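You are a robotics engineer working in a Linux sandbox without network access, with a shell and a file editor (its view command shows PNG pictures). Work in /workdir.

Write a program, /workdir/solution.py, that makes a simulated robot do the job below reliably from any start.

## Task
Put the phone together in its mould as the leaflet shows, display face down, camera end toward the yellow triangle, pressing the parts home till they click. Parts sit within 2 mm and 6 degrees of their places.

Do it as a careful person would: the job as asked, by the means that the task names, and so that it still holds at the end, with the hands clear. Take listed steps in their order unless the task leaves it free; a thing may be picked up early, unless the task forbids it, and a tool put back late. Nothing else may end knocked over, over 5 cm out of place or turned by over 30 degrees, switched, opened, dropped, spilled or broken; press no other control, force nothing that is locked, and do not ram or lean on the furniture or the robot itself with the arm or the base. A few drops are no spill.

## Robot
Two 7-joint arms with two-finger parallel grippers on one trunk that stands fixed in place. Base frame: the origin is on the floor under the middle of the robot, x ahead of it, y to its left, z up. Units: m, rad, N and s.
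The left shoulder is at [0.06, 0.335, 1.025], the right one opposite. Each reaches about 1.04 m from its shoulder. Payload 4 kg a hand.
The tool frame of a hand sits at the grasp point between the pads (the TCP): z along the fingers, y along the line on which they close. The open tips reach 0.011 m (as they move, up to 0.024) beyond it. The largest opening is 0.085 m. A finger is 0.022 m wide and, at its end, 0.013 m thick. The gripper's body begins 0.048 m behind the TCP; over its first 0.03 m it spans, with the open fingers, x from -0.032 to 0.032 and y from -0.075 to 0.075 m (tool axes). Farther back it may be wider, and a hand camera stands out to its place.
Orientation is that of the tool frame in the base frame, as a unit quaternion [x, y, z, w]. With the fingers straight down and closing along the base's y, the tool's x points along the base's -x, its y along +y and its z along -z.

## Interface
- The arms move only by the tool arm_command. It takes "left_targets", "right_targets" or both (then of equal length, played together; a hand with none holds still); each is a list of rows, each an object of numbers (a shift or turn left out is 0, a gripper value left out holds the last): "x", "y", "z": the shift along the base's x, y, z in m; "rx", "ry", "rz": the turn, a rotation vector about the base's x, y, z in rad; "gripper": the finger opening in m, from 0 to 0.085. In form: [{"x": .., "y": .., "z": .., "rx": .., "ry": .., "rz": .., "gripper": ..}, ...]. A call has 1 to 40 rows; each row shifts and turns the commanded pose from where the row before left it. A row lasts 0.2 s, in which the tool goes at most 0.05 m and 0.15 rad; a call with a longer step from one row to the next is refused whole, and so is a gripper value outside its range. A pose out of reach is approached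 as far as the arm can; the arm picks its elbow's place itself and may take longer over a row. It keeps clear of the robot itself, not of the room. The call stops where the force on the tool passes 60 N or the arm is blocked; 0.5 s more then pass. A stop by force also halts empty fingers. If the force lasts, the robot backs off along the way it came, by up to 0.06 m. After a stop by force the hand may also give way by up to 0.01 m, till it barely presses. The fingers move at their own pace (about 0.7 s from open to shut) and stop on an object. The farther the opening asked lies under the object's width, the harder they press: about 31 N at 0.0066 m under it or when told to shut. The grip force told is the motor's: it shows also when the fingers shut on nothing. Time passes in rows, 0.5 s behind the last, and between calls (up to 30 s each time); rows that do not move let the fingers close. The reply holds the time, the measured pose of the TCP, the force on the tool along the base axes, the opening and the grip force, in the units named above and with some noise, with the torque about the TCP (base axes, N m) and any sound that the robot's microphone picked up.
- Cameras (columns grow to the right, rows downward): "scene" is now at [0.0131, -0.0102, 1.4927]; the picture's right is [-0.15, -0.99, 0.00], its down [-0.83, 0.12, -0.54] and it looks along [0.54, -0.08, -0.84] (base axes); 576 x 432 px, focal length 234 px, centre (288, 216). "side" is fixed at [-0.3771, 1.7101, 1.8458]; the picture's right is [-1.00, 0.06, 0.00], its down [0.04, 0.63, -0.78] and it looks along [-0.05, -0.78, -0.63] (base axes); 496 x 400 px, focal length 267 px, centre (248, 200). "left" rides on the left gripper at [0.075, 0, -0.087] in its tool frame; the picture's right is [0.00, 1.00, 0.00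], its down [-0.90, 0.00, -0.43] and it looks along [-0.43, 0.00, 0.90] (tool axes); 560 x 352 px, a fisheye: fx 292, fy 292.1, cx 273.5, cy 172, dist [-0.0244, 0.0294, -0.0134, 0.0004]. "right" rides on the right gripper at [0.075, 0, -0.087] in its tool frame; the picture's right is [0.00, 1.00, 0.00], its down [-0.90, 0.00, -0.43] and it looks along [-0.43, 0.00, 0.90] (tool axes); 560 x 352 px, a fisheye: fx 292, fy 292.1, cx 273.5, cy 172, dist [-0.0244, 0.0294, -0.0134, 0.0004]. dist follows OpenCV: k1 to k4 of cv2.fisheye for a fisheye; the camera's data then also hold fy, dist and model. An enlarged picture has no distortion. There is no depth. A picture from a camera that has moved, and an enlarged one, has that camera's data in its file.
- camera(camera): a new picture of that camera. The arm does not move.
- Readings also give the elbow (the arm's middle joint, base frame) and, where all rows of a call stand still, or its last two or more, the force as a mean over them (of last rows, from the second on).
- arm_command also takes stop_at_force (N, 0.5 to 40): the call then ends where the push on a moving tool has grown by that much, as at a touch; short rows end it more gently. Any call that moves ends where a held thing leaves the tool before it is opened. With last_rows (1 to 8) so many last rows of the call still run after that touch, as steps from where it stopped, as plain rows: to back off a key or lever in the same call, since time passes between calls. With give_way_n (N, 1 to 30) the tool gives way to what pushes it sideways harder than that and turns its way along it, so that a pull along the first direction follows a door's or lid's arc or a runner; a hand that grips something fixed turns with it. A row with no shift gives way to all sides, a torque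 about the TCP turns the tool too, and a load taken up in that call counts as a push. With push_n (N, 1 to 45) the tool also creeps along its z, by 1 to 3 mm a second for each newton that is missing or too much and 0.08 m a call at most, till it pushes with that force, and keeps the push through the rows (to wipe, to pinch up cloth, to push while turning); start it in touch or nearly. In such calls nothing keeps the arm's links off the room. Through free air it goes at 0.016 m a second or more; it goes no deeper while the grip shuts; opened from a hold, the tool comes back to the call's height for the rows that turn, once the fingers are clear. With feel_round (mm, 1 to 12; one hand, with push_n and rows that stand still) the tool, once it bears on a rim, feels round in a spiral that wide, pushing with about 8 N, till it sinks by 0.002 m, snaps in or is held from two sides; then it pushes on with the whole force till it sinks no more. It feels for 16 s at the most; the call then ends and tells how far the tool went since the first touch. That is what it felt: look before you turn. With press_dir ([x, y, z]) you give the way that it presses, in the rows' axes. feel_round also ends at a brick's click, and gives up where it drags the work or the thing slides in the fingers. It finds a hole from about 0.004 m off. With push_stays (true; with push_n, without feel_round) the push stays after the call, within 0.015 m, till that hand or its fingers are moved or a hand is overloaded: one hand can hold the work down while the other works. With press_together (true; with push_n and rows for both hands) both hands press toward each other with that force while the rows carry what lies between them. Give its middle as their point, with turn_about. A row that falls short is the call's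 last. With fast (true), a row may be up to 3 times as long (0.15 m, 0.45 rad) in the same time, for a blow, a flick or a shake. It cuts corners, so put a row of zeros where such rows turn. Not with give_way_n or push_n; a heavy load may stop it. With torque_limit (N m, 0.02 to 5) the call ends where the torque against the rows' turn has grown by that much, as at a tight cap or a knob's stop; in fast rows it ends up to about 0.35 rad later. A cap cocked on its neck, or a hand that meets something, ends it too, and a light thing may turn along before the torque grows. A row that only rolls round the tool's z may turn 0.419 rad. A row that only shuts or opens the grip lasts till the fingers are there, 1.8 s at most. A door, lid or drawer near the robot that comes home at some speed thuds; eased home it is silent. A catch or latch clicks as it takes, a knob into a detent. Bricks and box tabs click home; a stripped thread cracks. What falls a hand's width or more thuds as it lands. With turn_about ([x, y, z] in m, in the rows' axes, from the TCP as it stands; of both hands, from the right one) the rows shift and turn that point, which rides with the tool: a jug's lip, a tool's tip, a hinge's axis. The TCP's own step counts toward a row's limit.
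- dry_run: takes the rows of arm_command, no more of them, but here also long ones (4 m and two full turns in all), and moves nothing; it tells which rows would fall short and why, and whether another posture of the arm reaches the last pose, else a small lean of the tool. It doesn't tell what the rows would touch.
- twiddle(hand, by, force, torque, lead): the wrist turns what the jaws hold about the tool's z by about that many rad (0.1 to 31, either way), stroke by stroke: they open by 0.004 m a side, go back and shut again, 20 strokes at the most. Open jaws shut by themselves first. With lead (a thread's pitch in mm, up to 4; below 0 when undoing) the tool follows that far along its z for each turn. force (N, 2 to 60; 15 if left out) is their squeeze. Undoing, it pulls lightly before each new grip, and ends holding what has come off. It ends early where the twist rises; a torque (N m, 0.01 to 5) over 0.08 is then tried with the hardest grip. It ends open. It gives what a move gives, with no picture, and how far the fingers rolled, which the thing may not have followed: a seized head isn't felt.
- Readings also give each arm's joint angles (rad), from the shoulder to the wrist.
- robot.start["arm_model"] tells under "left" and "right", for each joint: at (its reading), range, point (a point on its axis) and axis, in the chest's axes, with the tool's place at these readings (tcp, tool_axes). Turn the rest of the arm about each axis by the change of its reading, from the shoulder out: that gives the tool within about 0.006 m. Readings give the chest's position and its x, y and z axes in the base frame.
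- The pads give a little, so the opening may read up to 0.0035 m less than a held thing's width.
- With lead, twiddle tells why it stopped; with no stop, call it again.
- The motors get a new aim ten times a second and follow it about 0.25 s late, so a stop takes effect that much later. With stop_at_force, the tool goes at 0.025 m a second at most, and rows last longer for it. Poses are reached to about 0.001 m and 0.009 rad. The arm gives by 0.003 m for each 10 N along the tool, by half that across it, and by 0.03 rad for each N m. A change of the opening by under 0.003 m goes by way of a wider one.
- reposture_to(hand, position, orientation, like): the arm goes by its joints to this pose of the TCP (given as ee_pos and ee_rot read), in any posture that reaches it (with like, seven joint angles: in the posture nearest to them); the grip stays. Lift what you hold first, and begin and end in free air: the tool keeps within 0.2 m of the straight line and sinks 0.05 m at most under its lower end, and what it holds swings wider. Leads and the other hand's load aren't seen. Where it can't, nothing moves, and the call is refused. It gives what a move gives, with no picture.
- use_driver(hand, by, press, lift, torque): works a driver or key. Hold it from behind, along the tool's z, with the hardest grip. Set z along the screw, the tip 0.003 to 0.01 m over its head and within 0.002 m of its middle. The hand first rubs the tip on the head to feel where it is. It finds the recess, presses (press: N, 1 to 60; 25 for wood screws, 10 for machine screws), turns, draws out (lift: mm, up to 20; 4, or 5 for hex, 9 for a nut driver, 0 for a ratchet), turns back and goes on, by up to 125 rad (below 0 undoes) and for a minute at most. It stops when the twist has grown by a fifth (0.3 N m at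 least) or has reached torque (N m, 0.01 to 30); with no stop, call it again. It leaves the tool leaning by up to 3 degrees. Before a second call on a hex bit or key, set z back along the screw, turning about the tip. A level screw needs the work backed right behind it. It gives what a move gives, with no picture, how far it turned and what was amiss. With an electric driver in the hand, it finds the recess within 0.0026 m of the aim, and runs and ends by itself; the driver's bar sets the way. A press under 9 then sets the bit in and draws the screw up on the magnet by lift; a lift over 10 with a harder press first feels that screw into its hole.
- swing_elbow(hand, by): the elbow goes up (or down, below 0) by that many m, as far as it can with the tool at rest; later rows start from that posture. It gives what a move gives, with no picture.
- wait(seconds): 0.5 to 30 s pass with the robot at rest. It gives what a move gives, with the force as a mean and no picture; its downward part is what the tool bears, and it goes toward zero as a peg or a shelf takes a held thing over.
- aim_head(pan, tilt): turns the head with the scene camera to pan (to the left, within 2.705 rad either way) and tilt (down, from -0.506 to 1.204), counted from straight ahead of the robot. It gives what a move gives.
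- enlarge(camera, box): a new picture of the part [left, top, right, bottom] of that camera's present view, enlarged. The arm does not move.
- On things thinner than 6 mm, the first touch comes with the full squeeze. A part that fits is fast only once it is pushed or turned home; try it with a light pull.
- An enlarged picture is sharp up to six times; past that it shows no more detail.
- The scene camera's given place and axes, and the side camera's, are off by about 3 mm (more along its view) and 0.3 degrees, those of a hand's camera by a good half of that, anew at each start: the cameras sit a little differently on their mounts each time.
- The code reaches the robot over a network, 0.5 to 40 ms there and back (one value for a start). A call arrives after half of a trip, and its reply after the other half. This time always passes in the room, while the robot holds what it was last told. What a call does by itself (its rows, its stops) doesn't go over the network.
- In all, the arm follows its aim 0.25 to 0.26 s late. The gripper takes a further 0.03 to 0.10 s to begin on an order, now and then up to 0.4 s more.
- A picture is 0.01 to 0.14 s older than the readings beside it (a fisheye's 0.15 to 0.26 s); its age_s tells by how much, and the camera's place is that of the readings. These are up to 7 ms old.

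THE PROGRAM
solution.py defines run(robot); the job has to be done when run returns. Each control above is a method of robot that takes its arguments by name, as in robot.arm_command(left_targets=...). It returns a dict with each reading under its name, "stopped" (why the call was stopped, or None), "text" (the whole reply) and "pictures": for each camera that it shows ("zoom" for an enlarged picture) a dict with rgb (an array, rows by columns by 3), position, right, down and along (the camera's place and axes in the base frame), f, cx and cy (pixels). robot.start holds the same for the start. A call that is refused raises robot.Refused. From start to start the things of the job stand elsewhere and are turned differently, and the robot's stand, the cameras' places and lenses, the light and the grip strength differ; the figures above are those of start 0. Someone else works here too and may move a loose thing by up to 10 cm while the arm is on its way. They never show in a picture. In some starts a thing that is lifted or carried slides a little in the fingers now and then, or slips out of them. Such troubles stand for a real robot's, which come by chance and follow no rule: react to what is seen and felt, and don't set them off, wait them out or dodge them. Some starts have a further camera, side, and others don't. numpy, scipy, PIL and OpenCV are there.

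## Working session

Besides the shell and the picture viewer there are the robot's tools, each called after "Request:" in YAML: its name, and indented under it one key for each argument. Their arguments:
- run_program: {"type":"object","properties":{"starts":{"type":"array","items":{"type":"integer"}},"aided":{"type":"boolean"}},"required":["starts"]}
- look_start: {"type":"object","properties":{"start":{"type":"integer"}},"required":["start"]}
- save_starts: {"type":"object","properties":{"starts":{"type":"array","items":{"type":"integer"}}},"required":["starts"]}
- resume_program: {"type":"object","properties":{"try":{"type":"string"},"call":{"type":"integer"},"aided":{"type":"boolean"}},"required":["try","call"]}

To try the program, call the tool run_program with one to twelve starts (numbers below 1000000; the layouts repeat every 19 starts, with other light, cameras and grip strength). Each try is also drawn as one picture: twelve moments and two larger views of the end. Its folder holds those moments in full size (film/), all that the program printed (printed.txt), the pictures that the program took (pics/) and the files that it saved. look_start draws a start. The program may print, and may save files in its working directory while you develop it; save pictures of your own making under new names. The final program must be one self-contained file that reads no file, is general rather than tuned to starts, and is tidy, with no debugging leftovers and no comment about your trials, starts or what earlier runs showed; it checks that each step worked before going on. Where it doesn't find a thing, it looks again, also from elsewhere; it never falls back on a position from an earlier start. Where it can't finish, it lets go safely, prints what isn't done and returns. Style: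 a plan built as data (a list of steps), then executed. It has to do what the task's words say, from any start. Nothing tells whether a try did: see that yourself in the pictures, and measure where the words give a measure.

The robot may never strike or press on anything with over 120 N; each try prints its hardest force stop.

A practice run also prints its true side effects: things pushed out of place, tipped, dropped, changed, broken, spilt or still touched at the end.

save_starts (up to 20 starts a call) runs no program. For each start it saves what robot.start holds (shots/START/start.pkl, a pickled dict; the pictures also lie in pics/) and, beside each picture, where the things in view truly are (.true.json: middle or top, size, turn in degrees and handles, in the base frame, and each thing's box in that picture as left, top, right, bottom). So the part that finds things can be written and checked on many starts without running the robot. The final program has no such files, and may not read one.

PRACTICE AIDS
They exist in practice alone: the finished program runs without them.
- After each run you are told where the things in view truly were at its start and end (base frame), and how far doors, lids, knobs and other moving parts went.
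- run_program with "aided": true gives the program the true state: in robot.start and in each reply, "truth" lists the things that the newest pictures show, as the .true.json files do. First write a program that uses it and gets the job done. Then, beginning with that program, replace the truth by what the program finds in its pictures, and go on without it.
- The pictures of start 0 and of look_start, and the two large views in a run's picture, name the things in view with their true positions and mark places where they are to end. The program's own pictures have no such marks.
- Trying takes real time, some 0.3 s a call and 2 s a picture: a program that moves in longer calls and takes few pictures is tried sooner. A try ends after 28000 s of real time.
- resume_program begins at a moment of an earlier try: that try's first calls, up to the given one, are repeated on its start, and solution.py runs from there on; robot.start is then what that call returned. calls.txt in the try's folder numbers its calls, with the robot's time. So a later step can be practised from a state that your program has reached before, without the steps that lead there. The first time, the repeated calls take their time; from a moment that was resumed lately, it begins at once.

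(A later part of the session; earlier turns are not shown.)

```bash
cd /workdir && cat src/c_arm.py
```

```text
# ------------------------------------------------------------------ the hands

DOWNWARD = np.array([[0, -1, 0, 0], [-1, 0, 0, 0], [0, 0, -1, 0], [0, 0, 0, 1.0]])
MOUNT = pose(75, 0, -87.3) @ rigid(turn=(0, -0.4447, 0)) @ pose(yaw=np.pi / 2)
POSTURE = np.array([0.3, 0.56, -0.8, 1.48, 0.4, 1.3, 2.5])
PAD_WIDTH, PAD_DEPTH = 22, 8


class Trouble(Exception):
    """A step did not work and may be tried again."""


def tip_reach(opening):
    """How far the fingertips stand beyond the tool's origin."""
    return np.sqrt(56.2 ** 2 - (opening / 2 - 6) ** 2) - 31.8


def upright(frame, opening):
    """The tool's pose for which the fingertips, closing along a frame's x, stand on its origin."""
    return frame @ pose(z=tip_reach(opening)) @ DOWNWARD


def raised(frame, height):
    return pose(z=height) @ frame


def camera_pose(picture):
    frame = pose(*np.multiply(picture["position"], 1000))
    frame[:3, :3] = Rotation.from_matrix(np.column_stack([picture[k] for k in ("right", "down", "along")])).as_matrix()
    return frame


def as_row(shift=(0, 0, 0), turn=(0, 0, 0), opening=None):
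    row = dict(zip(("x", "y", "z", "rx", "ry", "rz"), map(float, (*np.divide(shift, 1000), *turn))))
    return row if opening is None else {**row, "gripper": float(np.clip(opening, 0, 85)) / 1000}


class Hand:
    """One arm with its gripper and camera."""

    def __init__(self, robot, name):
        self.robot, self.name, self.side = robot, name, 1 if name == "left" else -1
        self.readings, self.lens = robot.start, robot.start["pictures"][name]
        self.mount, self.clicks, self.pops = MOUNT, 0, 0

    def reading(self, key):
        return np.array(self.readings[f"{self.name}_{key}"], float)

    @property
    def tool(self):
        frame = pose(*self.reading("ee_pos") * 1000)
        frame[:3, :3] = Rotation.from_quat(self.reading("ee_rot")).as_matrix()
        return frame

    @property
    def opening(self):
        return float(self.reading("grip_width")) * 1000

    @property
    def push(self):
        return self.reading("ft_force")[2]

    @property
    def tips(self):
        return carry(self.tool, (0, 0, tip_reach(self.opening)))

    def heading(self, tool):
        """A tool's turn about the vertical, counted within the range of this wrist."""
        middle = self.side * np.radians(95)
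        return middle + wrap(np.arctan2(-tool[0, 1], tool[1, 1]) - middle)

    def note(self, readings):
        """Keep a reply and count the catches heard taking or letting go."""
        self.readings = readings
        heard = " ".join(line for line in readings["text"].splitlines() if line.startswith("heard"))
        self.clicks += heard.count("snap") + heard.count("click")
        self.pops += heard.count("pop")

    def send(self, rows, **options):
        """Play rows. Gives whether they ran to their end."""
        try:
            self.note(self.robot.arm_command(**{self.name + "_targets": rows}, **options))
        except self.robot.Refused as refusal:
            raise Trouble(f"a move was refused: {refusal}") from refusal
        stopped = self.readings["stopped"]
        if stopped and "left the tool" in stopped:
            raise Trouble("it slipped out of the fingers")
        return not stopped

    def rest(self):
        self.note(self.robot.wait(seconds=0.5))

    def grip(self, opening):
        self.send([as_row(opening=opening)])

    def rows_to(self, target, stride, opening=None):
        tool = self.tool
        shift, swing = target[:3, 3] - tool[:3, 3], self.heading(target) - self.heading(tool)
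        lean = turn_of(target @ inverse(pose(yaw=swing) @ tool))
        count = int(min(40, np.ceil(max(np.linalg.norm(shift) / stride, (abs(swing) + np.linalg.norm(lean)) / 0.14, 1))))
        return [as_row(shift / count, carry(pose(yaw=swing * (k + 0.5) / count - swing), lean / count) + (0, 0, swing / count),
                       opening) for k in range(count)]

    def move(self, target, opening=None, stride=45):
        if abs(self.heading(target) - self.heading(self.tool)) > 4:
            self.move(self.tool @ pose(yaw=np.sign(self.heading(self.tool) - self.heading(target)) * 2))
        if not self.send(self.rows_to(target, stride, opening)):
            raise Trouble("the arm was stopped on its way")

    def feel(self, target, stride, force=4):
        """Move slowly till the target or a touch. Gives whether it got there."""
        return self.send(self.rows_to(target, stride), stop_at_force=force)

    def travel(self, target, level, opening=None, stride=45):
        """Rise till the tips are at `level`, cross over and come down on the target."""
        if self.tips[2] < level - 3:
            self.move(raised(self.tool, level - self.tips[2]), stride=10)
        short = max(level - carry(target, (0, 0, tip_reach(0)))[2], 0)
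        self.move(raised(target, short), opening, stride)
        if np.linalg.norm(self.tool[:3, 3] - raised(target, short)[:3, 3]) > 12:
            raise Trouble("the arm does not reach there")
        if short > 3:
            self.feel(target, 4)

    def miss(self, target):
        """The shift and the turn that would bring the fingertips to a target."""
        point = (0, 0, tip_reach(self.opening))
        return carry(target, point) - carry(self.tool, point), turn_of(target @ inverse(self.tool))

    def settle(self, target, within, twist):
        """The arm ignores tiny steps, so hop and come down anew till it lands on the target.

        Gives how far above the target something held it up, or 0.
        """
        clicks = self.clicks
        for attempt in range(30):
            shift, turn = self.miss(target)
            ease, gain, blocked = 1 + attempt / 20, max(1 / (attempt + 1.3), 0.25), self.push > 2.5
            lined_up = np.abs(shift[:2]).max() < within * ease and abs(turn[2]) < twist * ease
            if self.clicks > clicks or lined_up and (blocked or abs(shift[2]) < 0.35 * ease):
                break
            rock = 0.012 * self.tool[:3, 0]
            self.send([as_row((*gain * shift[:2], 1.6 + (0.4 if blocked else gain * shift[2])), gain * turn + rock),
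                       as_row((0, 0, -1.6), -rock), as_row()])
        return max(-shift[2], 0) * blocked

    def bear(self, force, depth, step):
        """Push straight down, holding the line, till that force or that depth. A click spares the rest of the force."""
        line, clicks = self.tool, self.clicks
        while self.push < (force if self.clicks == clicks else 3.5) and self.miss(line)[0][2] < depth:
            shift, turn = self.miss(line)
            self.send([as_row((*0.6 * shift[:2], -step), 0.3 * turn), as_row(), as_row()])

    def drag(self, shift):
        """Go sideways without a hop, by that shift at least."""
        start, length = self.tips, np.linalg.norm(shift)
        for _ in range(int(length) + 3):
            left = length - (self.tips - start) @ shift / length
            if left > 0.15:
                self.send([as_row(shift / length * np.clip(left, 0.7, 1.5)), as_row(), as_row()])

    def look(self, points):
        """An enlarged picture that takes in these points."""
        self.rest()
        tool = self.tool
        seen = carry(inverse(tool @ self.mount), points)
        off = np.hypot(seen[:, 0], seen[:, 1])[:, None] + 1e-9
        pixels = self.lens["f"] * np.arctan2(off, seen[:, 2:]) * seen[:, :2] / off + (self.lens["cx"], self.lens["cy"])
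        size = np.array(self.lens["rgb"].shape[1::-1])
        half = int(np.clip(np.ptp(pixels, axis=0).max() / 2 + 4, 47, size.min() / 2 - 1))
        middle = np.clip((pixels.min(0) + pixels.max(0)) / 2, half, size - half).astype(int)
        reply = self.robot.enlarge(camera=self.name, box=[int(v) for v in (*(middle - half), *(middle + half))])
        view = View(reply["pictures"]["zoom"], tool @ self.mount, tool)
        for sign, (half_width, near, far, back) in itertools.product((-1, 1), ((11, 0, 8, 0), (12, 0, 18, 8), (20, 14, 60, 16))):
            view.hide(list(itertools.product((-half_width, half_width), sign * (self.opening / 2 + np.array([near, far])),
                                             tip_reach(self.opening) - np.array([back, back + 42]))), tool)
        return view

    def park(self):
        self.travel(upright(pose(410, 410 * self.side, 980, -np.pi / 2), 0), min(self.tips[2] + 80, 980))

    def unwind(self):
        """Take the posture from which the wrist can turn toward the middle."""
        if self.reading("joint angles")[6] < 0:
            self.move(raised(self.tool, 80))
            self.readings = self.robot.reposture_to(
                hand=self.name, position=(self.tool[:3, 3] / 1000).tolist(), orientation=[0, 1, 0, 0],
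                like=(POSTURE * (self.side, 1, 1, 1, 1, 1, 1)).tolist())
```

```bash
cd /workdir && cat src/d_job.py
```

```text
# ------------------------------------------------------------------ the plan

# A grip or a press names a place on the part (x, y) and whether the fingers close along its x or its y.
# A grip adds the height of the fingertips over the part's underside and the width between the pads.
# A part that clicks rests on its catch, that much over its seat, till it is pressed with up to that force.
Grip = namedtuple("Grip", "along x y tip width")
Press = namedtuple("Press", "along x y")
Step = namedtuple("Step", "part host seat symmetry grip catch force press")

PLAN = [
    Step("display", "mould", (0, 0, 0), 1, Grip("x", 0, 0, -2, 60), 0, 6, Press("x", 0, 0)),
    Step("middle frame", "display", (0, 0, 2.5), 1, Grip("x", 0, 0, -2, 60), 1.2, 14, Press("x", 0, -7)),
    Step("selfie camera", "middle frame", (14.5, 56, 3.5), 4, Grip("x", 0, 0, 0.2, 10), 0, 7, Press("x", 0, 0)),
    Step("earpiece", "middle frame", (0, 56, 3.5), 2, Grip("y", -3, 0, 0.6, 10), 0, 7, Press("y", -3, 0)),
    Step("main board", "middle frame", (0, 36.75, 3.5), 1, Grip("x", 0, -1, -2.4, 54), 1.2, 9, Press("y", 2, 0)),
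    Step("wide camera", "main board", (-4.9, 38.9, 4.8), 4, Grip("x", 0, 0, -0.3, 9.8), 1.2, 7, Press("y", 0, 0)),
    Step("main camera", "main board", (-18.8, 38.9, 4.6), 4, Grip("y", -3.2, 0, 0.2, 12.8), 1.2, 7, Press("y", -3, 0)),
    Step("board cover", "main board", (15.1, 40.2, 5.8), 1, Grip("y", 0.5, 0, -1.2, 16.4), 1.2, 7, Press("y", 0.5, 0)),
    Step("vibration motor", "middle frame", (22.3, -44, 3.5), 0, Grip("x", 0, 0, 0.4, 9.2), 0, 7, Press("x", 0, 0)),
    Step("charging board", "middle frame", (7.2, -50.1, 3.9), 1, Grip("x", 0, -10.5, 0.9, 8.8), 1.2, 9, Press("x", 0, -5)),
    Step("loudspeaker", "middle frame", (-12.2, -50.1, 3.9), 1, Grip("y", 0, 0, 1, 21.4), 1.2, 9, Press("y", 0, 0)),
    Step("port cover", "charging board", (7.2, -54.4, 4.8), 2, Grip("y", 1.5, 0, 0.5, 13), 1.2, 9, Press("x", 0, 0)),
    Step("battery", "middle frame", (0, -7.4, 3.9), 1, Grip("x", 0, 0, 0.8, 44), 1.2, 10, Press("x", -5, 0)),
    Step("link cable", "middle frame", (9.85, -7.5, 5.8), 1, Grip("x", 0, 0, -0.8, 11), 1.2, 9, Press("x", 0, 0)),
    Step("back", "middle frame", (0, 0, 3.5), 1, Grip("x", 0, 0, 2, 60), 1.2, 25, Press("x", 0, 0)),
    Step("lens cover", "back", (-12.35, 38.9, 10.4), 1, Grip("y", 0, 0, -1.2, 18), 1.2, 9, Press("y", 0, 0)),
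]
SEATS = {"mould": (0, 0, 0), **{step.part: step.seat for step in PLAN}}

BENCH = 758      # rough height of the mould's bed, to aim the first looks
STAND = -5       # the parts' stands, over the bed
LEVELS = (STAND, -10, -15, -18)      # these, the mould's plate, the mats and the table
GROUNDS = (MAT, WOOD, METAL, FLOOR, TEAL)
TRIES = 7        # for each part
ROUNDS = 5       # of pressing and centring in each try
CLEAR = 24       # the fingertips cross the bench this high over the bed
SQUEEZE = 4      # the fingers are sent this far inside a part's width
GIVE = 0.02      # how far the pads sink into what they touch, for each newton


# ------------------------------------------------------------------ the work


def highest(shape, footprint):
    """The top of what a shape has under a convex footprint."""
    footprint = cv2.convexHull(np.float32(footprint[:, :2]))
    return max((p.high for p in shape if cv2.intersectConvexConvex(np.float32(p.outline), footprint)[0] > 0.05), default=-np.inf)


def better(plain, other, margin):
    """The plainer of two fits, unless the other is clearly better."""
    return other if other.support > plain.support + margin else plain


def locate(view, shape, guess, span, turn, ground=MAT):
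    """Find a level shape near a guess in one view. Gives how well its colours match, and the fit of its edges."""
    score, frame = candidates(view, shape, guess[:3, 3], span, yaw_range(shape, yaw_of(guess), turn), ground)[0]
    frame = sweep([view], shape, frame, (1.6, 1.6, 0, 0, 0, 1.4))
    return score, refine([view], shape, frame, (2, 2, 0, 0, 0, 2))


def likeliest(shape, overviews, span, yaw, turn, grounds, count):
    """The places in the overviews that look most like a shape, as (hand, pose, colour of the ground)."""
    found = sorted(((score, hand, frame, ground) for hand, point, view in overviews for ground in grounds
                    for score, frame in candidates(view, shape, point, span, yaw_range(shape, yaw, turn), ground, count)),
                   key=lambda entry: -entry[0])
    places = []
    for score, hand, frame, ground in found:
        if score > 0.3 and all(np.linalg.norm(frame[:2, 3] - other[:2, 3]) > 12 for _, other, _ in places):
            places.append((hand, frame, ground))
    return places[:count]


def triangulate(views, frames, shape):
    """Lift or lower the poses that two views found on one level till they meet. Gives the pose and the gap left."""
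    tops = [carry(frame, (0, 0, height_of(shape) / 2)) for frame in frames]
    slopes = [(top - view.camera[:3, 3]) / (top - view.camera[:3, 3])[2] for top, view in zip(tops, views)]
    apart = slopes[0] - slopes[1]
    lift = (tops[1] - tops[0])[:2] @ apart[:2] / (apart @ apart)
    return pose(*slopes[1] * lift) @ frames[1], np.linalg.norm((tops[1] - tops[0] - lift * apart)[:2])


def aimed(point, heading, lean, distance):
    """The tool's pose from which its camera looks at a point, leaning that far from the vertical."""
    camera = pose(*point, heading) @ DOWNWARD @ rigid(turn=(0, -lean, 0)) @ pose(z=-distance, yaw=np.pi / 2)
    return camera @ inverse(MOUNT)


class Work:
    """What is known of the bench, and the things that the hands do on it."""

    def __init__(self, robot):
        self.robot = robot
        self.hands = [Hand(robot, "left"), Hand(robot, "right")]
        self.hand = self.hands[0]
        self.moulds, self.overviews, self.grains = {}, {}, {}
        self.built, self.play = ["mould"], {"mould": np.eye(4)}
        self.last_seen = self.held = None

    @property
    def mould(self):
        return self.moulds[self.hand.name]

    @property
    def level(self):
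        return self.mould[2, 3] + CLEAR

    def use(self, hand):
        if hand is not self.hand:
            self.hand.park()
            self.hand = hand

    def scene(self, origin=(0, 0, 0), without=None):
        """The mould with what is built so far, counted from a place in it."""
        return [p for name in self.built if name != without for p in moved(SHAPES[name], *np.subtract(SEATS[name], origin))]

    def seat_of(self, step):
        """Where a part belongs, given how the part that takes it lies."""
        return self.mould @ self.play[step.host] @ pose(*step.seat)

    def fingers_at(self, place, frame, z, opening):
        turn = self.hand.side * np.pi / 2 * (place.along == "y")
        return upright(frame @ pose(place.x, place.y, z, turn), opening)

    # finding the mould

    def prepare(self):
        for hand in self.hands:
            hand.park()
            hand.unwind()
        for guess in self.mould_guesses():
            try:
                for hand in self.hands:
                    self.use(hand)
                    guess = self.moulds[hand.name] = self.measure_mould(guess)
                    self.survey_board()
                return
            except Trouble as trouble:
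                print("mould:", trouble)
        raise Trouble("the mould was not found")

    def mould_guesses(self):
        shape = SHAPES["mould"]
        for pan in (0, 0.4, -0.4):
            self.robot.aim_head(pan=pan, tilt=0.94)
            rows, columns = self.robot.start["pictures"]["scene"]["rgb"].shape[:2]
            box = [int(size * share) for share in (0.34, 0.66) for size in (columns, rows)]
            picture = self.robot.enlarge(camera="scene", box=box)["pictures"]["zoom"]
            view = View(picture, camera_pose(picture))
            middle = view.camera[:3, 3] + view.camera[:3, 2] * (BENCH - view.camera[2, 3]) / view.camera[2, 2]
            for _, guess in candidates(view, shape, middle, 260, yaw_range(shape, -np.pi / 2, 0.7), WOOD, 2):
                yield guess

    def measure_mould(self, guess):
        """Touch the bed for its height, then fit the mould and the camera's seat on the hand to several views."""
        hand, shape, views, fits = self.hand, SHAPES["mould"], [], []
        for heading, lean, y, distance in ((0, 0.45, 0, 215), (0, 0.8, 10, 215), (0, 0.55, 50, 150), (1, 0.55, 50, 150), (1, 0.75, -30, 215),
                                           (1, 0.3, 0, 260), (1.6, 0.55, 0, 180)):
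            hand.travel(aimed(carry(guess, (0, y, 0)), yaw_of(guess) + heading * hand.side * np.pi / 2, lean, distance), guess[2, 3] + 30, 85)
            views.append(hand.look(carry(guess, outline(-40, 40, -75, 95) @ np.eye(2, 3))))
            if not fits:
                guess = self.touch_bed(locate(views[0], shape, guess, 30, 0.12, WOOD)[1])
            fits.append(locate(views[-1], shape, guess, 15, 0.06, WOOD)[1])
            guess = fits[0].pose
        corners, mount = bounds(shape) * 0.6, MOUNT

        def apply(numbers):
            return shaken(mount, numbers[:6], 150), shaken(guess, (*numbers[6:8], 0, 0, 0, numbers[8]), 70)

        def seen_at(numbers):
            seat, mould = apply(numbers)
            return [inverse(view.tool @ seat) @ mould for view in views]

        def misses(numbers):
            return np.concatenate([(view.pixels(carry(seen, corners)) - view.project(corners, fit.pose)).ravel() * fit.support
                                   for view, fit, seen in zip(views, fits, seen_at(numbers))] + [numbers[:6]])

        mount, guess = apply(least_squares(misses, np.zeros(9), loss="soft_l1", f_scale=2).x)
        for reaches in ((2, 1.5, 1), (1, 0.7, 0.5, 0.4)):
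            for view in views:
                view.camera = view.tool @ mount
            numbers, support = align(views, [visible_edges(view, shape, guess) for view in views], seen_at,
                                     (1.5, 1.5, 1.5, 0.6, 0.6, 0.6, 5, 5, 5), reaches)
            mount, guess = apply(numbers)
        if support < 0.55:
            raise Trouble("its edges do not fit the pictures")
        hand.mount = mount
        return guess

    def touch_bed(self, fit):
        if fit.support < 0.35:
            raise Trouble("it is not where it seemed to be")
        hand = self.hand
        hand.travel(upright(raised(fit.pose, 20), 0), fit.pose[2, 3] + 30, 0)
        if hand.feel(upright(raised(fit.pose, -12), 0), 1, 3):
            raise Trouble("its bed was not felt")
        heights = []
        for force in (4, 6, 8):
            hand.bear(force, 3, 1.1)
            hand.rest()
            heights.append(hand.tips[2] + GIVE * hand.push)
        return raised(fit.pose, np.mean(heights) - fit.pose[2, 3])

    # finding a part

    def survey(self, points):
        """Overviews of the bench round these points."""
        overviews = []
        for point in points:
            self.hand.travel(aimed(point, yaw_of(self.mould), 0.45, 270), self.level + 40, 85)
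            overviews.append((self.hand, point, self.hand.look(point + outline(-105, 105, -105, 105) @ np.eye(2, 3))))
        return overviews

    def beside_mould(self, *places):
        """Points on the hand's own side of the mould."""
        return [carry(self.mould, (-out * self.hand.side, y, STAND)) for out, y in places]

    def survey_board(self):
        self.overviews[self.hand.name] = self.survey(self.beside_mould((145, -45), (145, 85)))
        return self.overviews[self.hand.name]

    def guesses(self, step):
        """Where a part may lie, as (hand, pose, colour of the ground): first where it was, then ever farther."""
        shape, yaw = SHAPES[step.part], yaw_of(self.mould)
        if self.last_seen is None:
            yield from likeliest(shape, sum(self.overviews.values(), []), 110, yaw, 0.25, [MAT], 1)
        if self.last_seen is not None:
            near = self.survey([np.append(self.last_seen[:2, 3], self.mould[2, 3] + STAND)])
            yield from likeliest(shape, near, 45, yaw_of(self.last_seen), 0.5, GROUNDS, 2)
            yield from likeliest(shape, near, 110, yaw, np.pi / (step.symmetry or 100), GROUNDS, 2)
        for hand in sorted(self.hands, key=lambda other: other is not self.hand):
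            self.use(hand)
            around = self.survey_board() + self.survey(self.beside_mould((0, 0), (60, 150), (60, -120), (270, 20)))
            yield from likeliest(shape, around, 110, yaw, np.pi / (step.symmetry or 100), GROUNDS, 3)

    def sight(self, step, guess, ground):
        """Look at a part from the side and from just above it. Gives the views and the level pose that they agree on."""
        hand, shape, grip = self.hand, SHAPES[step.part], step.grip
        views, frames, opening = [], [], grip.width + 12
        level = max(self.level, guess[2, 3] + 26)
        for aside in (1, 0):
            above = self.fingers_at(grip, guess, level - guess[2, 3], opening)
            inward = 1 if carry(inverse(above), self.mould[:3, 3])[1] > 0 else -1
            hand.travel(above @ pose(-45 * aside, 55 * aside * inward, -20 * aside), level, opening)
            views.append(hand.look(carry(guess, bounds(shape) + np.sign(bounds(shape)) * (14, 14, 0))))
            score, fit = locate(views[-1], shape, guess, 18, 0.15, ground)
            if score < 0.35:
                raise Trouble("it is not where it was seen")
            guess = fit.pose
            frames.append(guess)
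        return views, *triangulate(views, frames, shape)

    def inspect(self, step, guess, ground):
        """Measure how a part lies."""
        shape = SHAPES[step.part]
        views, frame, gap = self.sight(step, guess, ground)
        if 4 < abs(frame[2, 3] - guess[2, 3]) < 30 and gap < 6:
            views, frame, gap = self.sight(step, frame, ground)
        if gap > 6 or not -22 < frame[2, 3] - self.mould[2, 3] < 25:
            raise Trouble("the views of it do not agree")
        fit = refine(views, shape, frame, (2, 2, 2, 0, 0, 2))
        if fit.support < 0.62 or self.last_seen is not None:
            lean = min(0.5 * radius_of(shape), 10)
            frame = sweep(views, shape, frame, (3, 3, 3, lean, lean, 1.75 * bool(step.symmetry)), grain=1)
            frame = sweep(views, shape, frame, (0.8, 0.8, 0.8, 1.4, 1.4, 0.7 * bool(step.symmetry)))
            fit = better(fit, refine(views, shape, frame, (1, 1, 1, 1, 1, bool(step.symmetry))), 0.05)
        if fit.support < 0.5:
            raise Trouble("its edges do not fit the pictures")
        rise = min(np.add(LEVELS, self.mould[2, 3] - fit.pose[2, 3]), key=abs)
        if abs(rise) < 1.5 and tilt_of(fit.pose) * radius_of(shape) < 1:
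            ray = carry(fit.pose, (0, 0, height_of(shape))) - views[1].camera[:3, 3]
            fit = refine(views[1:], shape, pose(*ray * rise / ray[2]) @ levelled(fit.pose), (2, 2, 0, 0, 0, 2))
        return self.oriented(step, fit.pose)

    def oriented(self, step, frame):
        """Of the poses in which a part looks the same, take the one most in line with the kit."""
        grain = self.grains.setdefault(self.hand.name, yaw_of(frame))
        turn = yaw_of(frame) - grain
        return frame @ pose(yaw=(wrap(turn, 2 * np.pi / step.symmetry) if step.symmetry else 0) - turn)

    def find(self, step):
        for hand, guess, ground in self.guesses(step):
            self.use(hand)
            try:
                self.last_seen = self.inspect(step, self.oriented(step, guess), ground)
                return self.last_seen
            except Trouble as trouble:
                print(f"{step.part}: {trouble}")
                self.last_seen = guess if self.last_seen is None else self.last_seen
        raise Trouble(f"the {step.part} was not found")

    # moving a part

    def pick(self, step, frame):
        """Take a part and lift it."""
        hand, grip = self.hand, step.grip
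        target = self.fingers_at(grip, frame, grip.tip, grip.width)
        target = raised(target, max(self.headroom(target, grip.width, grip.width + 5), 0))
        hand.move(raised(target, max(self.level - frame[2, 3], 20) - grip.tip), grip.width + 5)
        hand.feel(raised(target, 1), 4)
        for attempt in range(3):
            if hand.settle(target, 0.4, 0.012) > max(1.6 - grip.tip, 0.8):
                raise Trouble("the fingers met something on the way down")
            before = hand.tool
            hand.grip(grip.width - SQUEEZE)
            if abs(hand.tool[2, 3] - before[2, 3]) < 0.45 or hand.push > 2.5 or attempt == 2:
                break
            hand.grip(grip.width + 5)
        askew = turn_of(inverse(target) @ hand.tool)[2]
        held = inverse(hand.tool) @ frame @ pose(grip.x, grip.y, 0, -askew) @ pose(-grip.x, -grip.y)
        if abs(hand.opening - grip.width) > 1.4:
            hand.grip(hand.opening + 5)
            raise Trouble("the fingers did not close on it")
        held[1, 3] -= carry(held, (grip.x * (grip.along == "y"), grip.y * (grip.along == "x"), 0))[1]
        self.held = held
        hand.move(raised(hand.tool, 4), stride=2)
        hand.move(raised(hand.tool, self.level - hand.tips[2]), stride=8)
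        self.in_hand(step)

    def let_go(self):
        """After trouble: set a part that is still held down where it was taken, and lift the hand clear."""
        hand, held, self.held = self.hand, self.held, None
        if held is not None:
            try:
                hand.rest()
                if hand.reading("finger_force") > 4 and hand.opening > 3:
                    hand.travel(raised(self.last_seen, 1) @ inverse(held), self.level, stride=25)
                    hand.grip(hand.opening + 4)
            except Trouble as trouble:
                print(trouble)
            self.last_seen = hand.tool @ held
        hand.move(raised(hand.tool, max(self.level - hand.tips[2], 5)), stride=8)

    def in_hand(self, step, around=()):
        """Measure how the held part sits between the fingers. Gives the view."""
        hand, shape = self.hand, SHAPES[step.part]
        view = hand.look(carry(hand.tool @ self.held, bounds(shape) + np.sign(bounds(shape)) * (16, 16, 0)))
        axes, frame = [0, 1, 2, 3, 4, 5] if step.grip.along == "x" else [1, 0, 2, 4, 3, 5], view.tool @ self.held
        slack = np.take((0.4, 0.4, 0.03, 0.03, 0.3, 0.002 * radius_of(shape)), axes)
        fit = refine([view], shape, frame, slack, around)
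        slid = sweep([view], shape, frame, np.take((0.4, 8, 0, 0, 0.7, 0), axes), around)
        if not np.allclose(slid, frame):
            fit = better(fit, refine([view], shape, slid, slack, around), 0.1)
        if fit.support > 0.45:
            self.held = inverse(view.tool) @ fit.pose
        elif hand.reading("finger_force") < 4:
            raise Trouble("it is not between the fingers")
        return view

    def register(self, step, view, frame):
        """Measure where a part's host lies in a view, leaving out the pixels that the part covers."""
        shape, seat, hidden = SHAPES[step.part], SEATS[step.host], view.hidden.copy()
        view.hide(bounds(shape) + np.sign(bounds(shape)) * (0.3, 0.3, 0), frame)
        around, start = self.scene(seat, step.host), self.mould @ self.play[step.host] @ pose(*seat)
        fit = refine([view], SHAPES[step.host], sweep([view], SHAPES[step.host], start, (1.2, 1.2, 0, 0, 0, 0), around),
                     (0.5, 0.5, 0, 0, 0, 0.3), around)
        view.hidden = hidden
        play = inverse(self.mould) @ fit.pose @ inverse(pose(*seat))
        if fit.support > 0.45 and np.abs(carry(play, seat) - seat).max() < 1.6:
            self.play[step.host] = play

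    def unrolled(self, step):
        """The held part's pose, were it not rolled between the pads; it falls level as they open."""
        across = np.eye(3)["xy".index(step.grip.along)]
        rolled = self.held[:3, :3] @ across
        return self.held @ rigid(turn=np.cross(across, self.held[2, :3]) * -rolled[2])

    def headroom(self, tool, width, opening):
        """How far a tool has to rise for its pads, at any gap from width to opening, to clear what is built."""
        pads = [outline(-PAD_WIDTH / 2 - 0.3, PAD_WIDTH / 2 + 0.3, *sorted(sign * np.array([width / 2 - 0.4, opening / 2 + PAD_DEPTH])))
                for sign in (-1, 1)]
        tool = inverse(self.mould) @ tool
        floor = max(highest(self.scene(), carry(tool, at_height(pad, tip_reach(width)))) for pad in pads)
        return floor + 0.5 - carry(tool, (0, 0, tip_reach(width)))[2]

    def drop_of(self, step):
        """How high over its seat a part has to be let go."""
        tool = self.mould @ pose(*step.seat) @ inverse(self.unrolled(step))
        return max(self.headroom(tool, step.grip.width, step.grip.width + 2), step.catch + 0.6)

    def lay(self, step):
        """Carry the held part over its seat, line it up by sight, lower it and let go."""
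        hand, height, clicks = self.hand, 9, self.hand.clicks
        within = 0.45 if step.host == "mould" else 0.22

        def over():
            return raised(self.seat_of(step), height) @ inverse(self.unrolled(step))

        hand.travel(over(), self.level, stride=25)
        for attempt in range(5):
            view = self.in_hand(step, self.scene(np.add(step.seat, (0, 0, height))))
            self.register(step, view, view.tool @ self.held)
            if attempt and np.abs(hand.miss(over())[0][:2]).max() < within + 0.05 * attempt:
                break
            height = self.drop_of(step)
            if not attempt:
                hand.move(raised(over(), 2), stride=4)
            hand.settle(over(), within, max(within / radius_of(SHAPES[step.part]), 0.0035))
            if hand.clicks > clicks:
                break
        hand.grip(step.grip.width + 1.5)
        self.last_seen, self.held = self.seat_of(step), None
        hand.move(raised(hand.tool, 9), stride=3)

    def examine(self, step, loose):
        """Look at a part at its seat; at a loose one, which may be tilted, also from the side. Gives its pose there."""
        hand, shape, around, views = self.hand, SHAPES[step.part], self.scene(step.seat), []
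        opening, turn = step.grip.width + 24, bool(step.symmetry)
        above = self.fingers_at(step.grip, self.seat_of(step), height_of(shape) + 14, opening)
        for aside in (1, 0) if loose else (0,):
            hand.travel(above @ pose(-45 * aside, 55 * aside * hand.side, -20 * aside), self.mould[2, 3] + 14, opening)
            views.append(hand.look(carry(self.seat_of(step), bounds(shape) + np.sign(bounds(shape)) * (16, 16, 0))))
        frame = self.seat_of(step)
        if loose:
            frame = sweep(views, shape, raised(frame, 1.4), (4, 4, 1.6, 1.4, 1.4, 1.4 * turn), around, 0.8)
        frame = sweep(views, shape, frame, (0.8, 0.8, 0.8, 0.7, 0.7, 0.7 * turn) if loose else (3, 3, 0, 0, 0, 2.1 * turn), around)
        self.register(step, views[-1], frame)
        fit = refine(views, shape, frame, (1, 1, 1, 1, 1, turn) if loose else (1, 1, 0.02, 0.1, 0.1, turn), around)
        if fit.support < 0.4:
            raise Trouble("it does not lie at its seat")
        return inverse(self.seat_of(step)) @ fit.pose

    def centre(self, step, lies):
        """Pinch a part that has missed its seat, which squares it, and shift it over.

        One that hangs on a rib is taken a little beyond the middle, toward its low side, so that it drops in.
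        """
        hand, grip, seat = self.hand, step.grip, self.seat_of(step)
        across = np.eye(3)["xy".index(grip.along)]
        along = np.array([1, 1, 0]) - across
        aim = np.append(-0.4 * np.sign(lies[2, :2]) * (np.abs(lies[2, :2]) > 0.06), 0)
        opening = grip.width + 3 + 2 * abs((lies[:3, 3] - aim) @ across) + PAD_WIDTH * abs(yaw_of(lies))
        target = self.fingers_at(grip, seat @ pose(*aim * across + lies[:3, 3] * along), lies[2, 3] + grip.tip, grip.width)
        target = raised(target, max(self.headroom(target, grip.width, opening), 0))
        hand.travel(raised(target, 10), self.mould[2, 3] + 16, opening)
        hand.feel(raised(target, 1), 4)
        hand.settle(target, 0.25, 0.012)
        hand.grip(grip.width - SQUEEZE / 2)
        shift = seat[:3, :3] @ ((aim - lies[:3, 3]) * along)
        if aim @ along:
            hand.drag(shift)
        elif np.linalg.norm(shift) > 0.3:
            hand.settle(pose(*shift) @ target, 0.22, 0.012)
        hand.grip(grip.width + 1.5)
        hand.move(raised(hand.tool, 9), stride=3)

    def press(self, step, force):
        """Press on a part's seat with the shut fingertips. Gives how proud the part still stands."""
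        hand, spot, seat = self.hand, step.press, self.seat_of(step)
        pads = carry(pose(spot.x, spot.y, 0, np.pi / 2 * (spot.along == "y")),
                     at_height(outline(-PAD_DEPTH, PAD_DEPTH, -PAD_WIDTH / 2, PAD_WIDTH / 2), 0))
        top = max(highest(SHAPES[step.part], pads), highest(self.scene(step.seat), pads))
        target = self.fingers_at(spot, seat, top, 0)
        hand.travel(raised(target, 12), seat[2, 3] + top + 12, 0)
        hand.grip(0)
        if hand.feel(raised(target, 3.2), 4, 3):
            hand.settle(raised(target, 3), 0.6, 0.02)
        hand.bear(force, 6, 1.3)
        proud = hand.tips[2] + GIVE * hand.push - seat[2, 3] - top
        hand.move(raised(hand.tool, 12), stride=3)
        return proud

    def fasten(self, step):
        """Press a part that lies at its seat home, till height, sight and sound agree that it is."""
        for attempt in range(ROUNDS):
            proud = self.press(step, step.force + min(attempt, 2))
            silent = bool(step.catch) and not self.hand.clicks
            loose = proud > 0.7 or silent and (attempt < 2 or proud > 0.3)
            lies = self.examine(step, loose)
            shift, turn = np.hypot(*lies[:2, 3]), abs(yaw_of(lies))
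            if not loose and shift < 1.3 and turn < 0.075:
                return lies
            if not loose or shift > 0.45 or turn > 0.03 or tilt_of(lies) > 0.06:
                self.centre(step, lies)
        raise Trouble("it does not go home")

    def at_seat(self, step, frame):
        """Whether a part lies so near its seat that pinching and pressing should bring it home."""
        lies = inverse(self.seat_of(step)) @ frame
        return np.hypot(*lies[:2, 3]) < 3 and lies[2, 3] < 3 and (not step.symmetry or abs(yaw_of(lies)) * radius_of(SHAPES[step.part]) < 2)

    def install(self, step):
        self.last_seen, stuck = None, False
        for hand in self.hands:
            hand.clicks = hand.pops = 0
        for _ in range(TRIES):
            frame = self.find(step)
            try:
                if stuck or not self.at_seat(step, frame):
                    stuck, self.hand.clicks = False, 0
                    self.pick(step, frame)
                    self.lay(step)
                stuck = True
                lies = self.fasten(step)
                self.play[step.part] = inverse(self.mould) @ self.seat_of(step) @ pose(*lies[:2, 3], 0, yaw_of(lies)) @ inverse(pose(*step.seat))
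                self.built.append(step.part)
                return
            except Trouble as trouble:
                print(f"{step.part}: {trouble}")
                self.let_go()
        raise Trouble(f"the {step.part} could not be put in")


def run(robot):
    work = Work(robot)
    try:
        work.prepare()
        for step in PLAN:
            work.install(step)
    except (Trouble, robot.Refused) as trouble:
        print(f"Stopped: {trouble}.")
    work.hand.park()
    missing = [step.part for step in PLAN if step.part not in work.built]
    print("Not put in: " + ", ".join(missing) if missing else "The phone is put together.")
```

```bash
cd /workdir && cat src/a_models.py
```

```text
"""Assemble the phone in its mould, following the leaflet.

Lengths are millimetres and poses are 4 x 4 matrices; metres appear only in the calls to the robot.
A part's own frame has its origin in the middle of its underside and y toward the phone's camera end.
The mould's frame has its origin on the middle of the red bed and y toward the yellow triangle.
"""
import itertools
from collections import namedtuple

import cv2
import numpy as np
from scipy.optimize import least_squares
from scipy.spatial.transform import Rotation

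# ------------------------------------------------------------------ poses


def pose(x=0.0, y=0.0, z=0.0, yaw=0.0):
    c, s = np.cos(yaw), np.sin(yaw)
    return np.array([[c, -s, 0, x], [s, c, 0, y], [0, 0, 1, z], [0, 0, 0, 1.0]])


def rigid(shift=(0, 0, 0), turn=(0, 0, 0)):
    result = pose(*shift)
    result[:3, :3] = cv2.Rodrigues(np.array(turn, float))[0]
    return result


def inverse(frame):
    return np.linalg.inv(frame)


def carry(frame, points):
    return np.asarray(points, float) @ frame[:3, :3].T + frame[:3, 3]


def yaw_of(frame):
    return np.arctan2(frame[1, 0], frame[0, 0])


def turn_of(frame):
    return Rotation.from_matrix(frame[:3, :3]).as_rotvec()


def tilt_of(frame):
    return np.arccos(np.clip(frame[2, 2], -1, 1))


def wrap(angle, period=2 * np.pi):
    return (angle + period / 2) % period - period / 2


def levelled(frame):
    return pose(*frame[:3, 3], yaw_of(frame))


# ------------------------------------------------------------------ what the things look like

METAL, STEEL, FLOOR, RIM = (170, 170, 165), (140, 142, 142), (98, 100, 104), (70, 72, 76)
BLACK, CHARCOAL, GLASS, WHITE = (36, 36, 37), (78, 82, 88), (34, 38, 62), (205, 210, 215)
ORANGE, COPPER, GOLD, YELLOW = (205, 132, 38), (175, 112, 58), (170, 138, 52), (225, 190, 38)
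RED, BED, BLUE, NAVY = (170, 52, 48), (165, 62, 58), (40, 78, 150), (36, 72, 125)
GREEN, TEAL, SHADE, PRINT = (42, 102, 70), (48, 106, 106), (16, 32, 40), (140, 145, 165)
MAT, WOOD = (92, 132, 162), (185, 146, 100)
MIRROR = (165, 165, 160)     # bare metal, which may look lighter or darker than what lies beside it

Prism = namedtuple("Prism", "outline low high colour sharp")


def outline(x0, x1, y0, y1, radius=0.0):
    corners = [(x1 - radius, y1 - radius), (x0 + radius, y1 - radius),
               (x0 + radius, y0 + radius), (x1 - radius, y0 + radius)]
    arc = np.linspace(0, np.pi / 2, 7 if radius else 1)
    return np.array([(x + radius * np.cos(a + k * np.pi / 2), y + radius * np.sin(a + k * np.pi / 2))
                     for k, (x, y) in enumerate(corners) for a in arc])


def box(x0, x1, y0, y1, low, high, colour, radius=0.0, sharp=True):
    """A block with rounded corners; sharp is false for a blur of print that has no edge to measure."""
    return [Prism(outline(x0, x1, y0, y1, radius), low, high, colour, sharp)]


def slab(width, length, high, colour, radius=0.0):
    return box(-width / 2, width / 2, -length / 2, length / 2, 0, high, colour, radius)


def disc(x, y, radius, low, high, colour):
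    arc = np.linspace(0, 2 * np.pi, 24, endpoint=False)
    return [Prism(np.column_stack([x + radius * np.cos(arc), y + radius * np.sin(arc)]), low, high, colour, True)]


def fence(x, y, width, length, wall, low, high, colour, radius):
    outer, inner = (outline(x - width / 2 + d, x + width / 2 - d, y - length / 2 + d, y + length / 2 - d, radius - d)
                    for d in (0, wall))
    return [Prism(np.array([outer[k - 1], outer[k], inner[k], inner[k - 1]]), low, high, colour, True)
            for k in range(len(outer))]


def camera_module(side, high, colour, barrel, lens):
    return (slab(side, side, high, colour) + disc(0, 0, barrel, high, high + 0.9, BLACK)
            + disc(0, 0, lens, high + 0.9, high + 1, GLASS))


def moved(shape, x, y, z):
    return [p._replace(outline=p.outline + (x, y), low=p.low + z, high=p.high + z) for p in shape]


def ribs(*lines):
    return [p for line in lines for p in box(*line, 1, 2.4, BLACK)]


def screws(radius, low, high, *places):
    return [p for x, y in places for p in disc(x, y, radius, low, high, METAL)]


def guides():
    return [p for sx, sy in itertools.product((-1, 1), repeat=2) for x, y in (((31, 37.5), (48.5, 64.5)),
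                                                                             ((14.5, 37.5), (65, 71.5)))
            for p in box(*sorted(np.multiply(x, sx)), *sorted(np.multiply(y, sy)), -10, 5, STEEL, sharp=False)]


SHAPES = {
    "mould": box(-49.5, 49.5, -85, 93, -18, -10, METAL, sharp=False) + guides()
    + box(-20, 20, -62, 62, -10, -0.9, STEEL, sharp=False) + box(-19.9, 19.9, -62, 62, -0.9, 0, BED)
    + [Prism(np.array([(-12, 74.1), (12, 74.1), (0, 91.1)]), -10, 5, YELLOW, True)],
    "display": slab(60, 128, 1.8, BLACK, 8) + box(-29.5, 29.5, -63.5, 63.5, 1.8, 2, METAL, 7.5)
    + box(-19, -9, -14, 48.3, 2, 2.05, BLACK) + box(-18, -10, 16, 28.5, 2.05, 2.1, WHITE)
    + box(-19, -9, -22, -14, 2, 2.1, ORANGE) + box(-22, 12.4, 48.3, 61.3, 2, 2.1, ORANGE)
    + box(-5.7, 10.3, 50, 55.5, 2.1, 2.15, TEAL),
    "middle frame": slab(60, 128, 0.99, RIM, 8) + box(-27.5, 27.5, -61.5, 61.5, 0.99, 1, FLOOR, 5.5)
    + box(-17, 17, -30, 15, 1, 1.05, COPPER) + fence(0, 0, 57.4, 125.4, 1.2, 1, 3, BLACK, 6.7)
    + ribs((-27.5, 27.5, 49.5, 50.5), (-27.5, 27.5, 23, 24), (-27.5, 27.5, -38.8, -37.8),
           (-9, -8, 50.5, 61.5), (8, 9, 50.5, 61.5), (20, 21, 50.5, 61.5),
           (-23.5, -22.5, -37.8, 23), (22.5, 23.5, -37.8, 23), (17.1, 27.5, -50.2, -49.2),
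           (-22.7, -21.7, -61.5, -38.8), (-2.7, -1.7, -61.5, -38.8), (16.1, 17.1, -61.5, -38.8))
    + screws(1.1, 1, 1.3, (-24, 54), (-18, 56), (-25, -46), (21.5, -55)),
    "earpiece": slab(15, 10, 4, METAL) + box(-5.5, 5.5, -2.5, 2.5, 4, 4.15, RED, 2),
    "selfie camera": camera_module(10, 3.5, ORANGE, 3.8, 2),
    "main board": slab(54, 24.6, 0.8, GREEN) + box(4.1, 26.1, -4.4, 11.3, 0.8, 2.3, METAL)
    + fence(-18.8, 2.2, 15.2, 15.2, 0.7, 0.8, 1.9, METAL, 1) + fence(-4.9, 2.2, 12.2, 12.2, 0.7, 0.8, 1.9, METAL, 1)
    + box(4.4, 15.4, -10.9, -6.9, 0.8, 1.7, BLACK),
    "board cover": slab(23, 16.4, 2.4, BLACK, 1.3) + box(-10.6, 0, -7.3, 7.3, 2.4, 2.6, METAL)
    + screws(1.1, 2.4, 2.8, (8.5, -5.2), (8.5, 5.2)),
    "wide camera": camera_module(9.8, 3, BLUE, 3.75, 1.9),
    "main camera": camera_module(12.8, 3.5, METAL, 4.9, 2.6),
    "vibration motor": disc(0, 0, 4.6, 0, 3.9, GOLD) + disc(0, 0, 3, 3.9, 4.2, BLACK),
    "charging board": slab(16.8, 21.5, 0.8, NAVY) + box(-2.9, 8.1, 5.3, 9.3, 0.8, 1.8, BLACK)
    + box(-4.4, 4.4, -10.9, -3.8, 0.8, 3.6, METAL, 0.8),
    "loudspeaker": slab(18, 21.4, 4.5, BLACK) + box(-7, 7, -0.9, 9, 4.5, 4.7, METAL)
    + box(-6, 6, -10.75, -7.5, 4.5, 4.6, CHARCOAL),
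    "port cover": box(-8.2, -5.2, -6.5, 6.5, 0, 3.2, MIRROR) + box(5.2, 8.2, -6.5, 6.5, 0, 3.2, MIRROR)
    + box(-8.2, 8.2, -6.5, 6.5, 3.2, 4.1, MIRROR, 1) + screws(1.2, 4.1, 4.3, (-6, 0), (6, 0)),
    "battery": box(-22, 22, -30, 24.5, 0, 4.4, WHITE) + box(-22, 22, 24.5, 30, 0, 4.5, ORANGE)
    + box(-16, 16, 13, 18, 4.4, 4.45, PRINT, sharp=False) + box(-10.5, 10.5, -24, -15.5, 4.4, 4.45, STEEL, sharp=False),
    "link cable": box(-5.2, 5.2, -37.4, -33.4, 0, 2.9, METAL) + box(-5.2, 5.2, 33.4, 37.4, 0, 2.9, METAL)
    + box(-5.5, 5.5, -37.5, 22.3, 2.9, 3.4, BLACK) + box(-5.5, 5.5, 22.3, 37.6, 2.9, 3.4, ORANGE),
    "back": slab(60, 128, 6.9, TEAL, 8) + box(-25.6, 1.3, 32, 45.8, 6.9, 6.95, SHADE),
    "lens cover": slab(31, 18, 2.4, BLACK, 4.5) + disc(-6.4, 0, 6, 2.4, 2.7, METAL) + disc(-6.4, 0, 5, 2.7, 2.8, GLASS)
    + disc(7.4, 0, 4, 2.4, 2.7, METAL) + disc(7.4, 0, 3, 2.7, 2.8, GLASS),
}


def bounds(shape):
    """The eight corners of the box round a shape."""
    points = np.vstack([p.outline for p in shape])
    (x0, y0), (x1, y1) = points.min(0), points.max(0)
    return np.array(list(itertools.product((x0, x1), (y0, y1), (min(p.low for p in shape), max(p.high for p in shape)))))


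def radius_of(shape):
    return np.hypot(*bounds(shape)[:, :2].T).max()


def height_of(shape):
    return max(p.high for p in shape)
```

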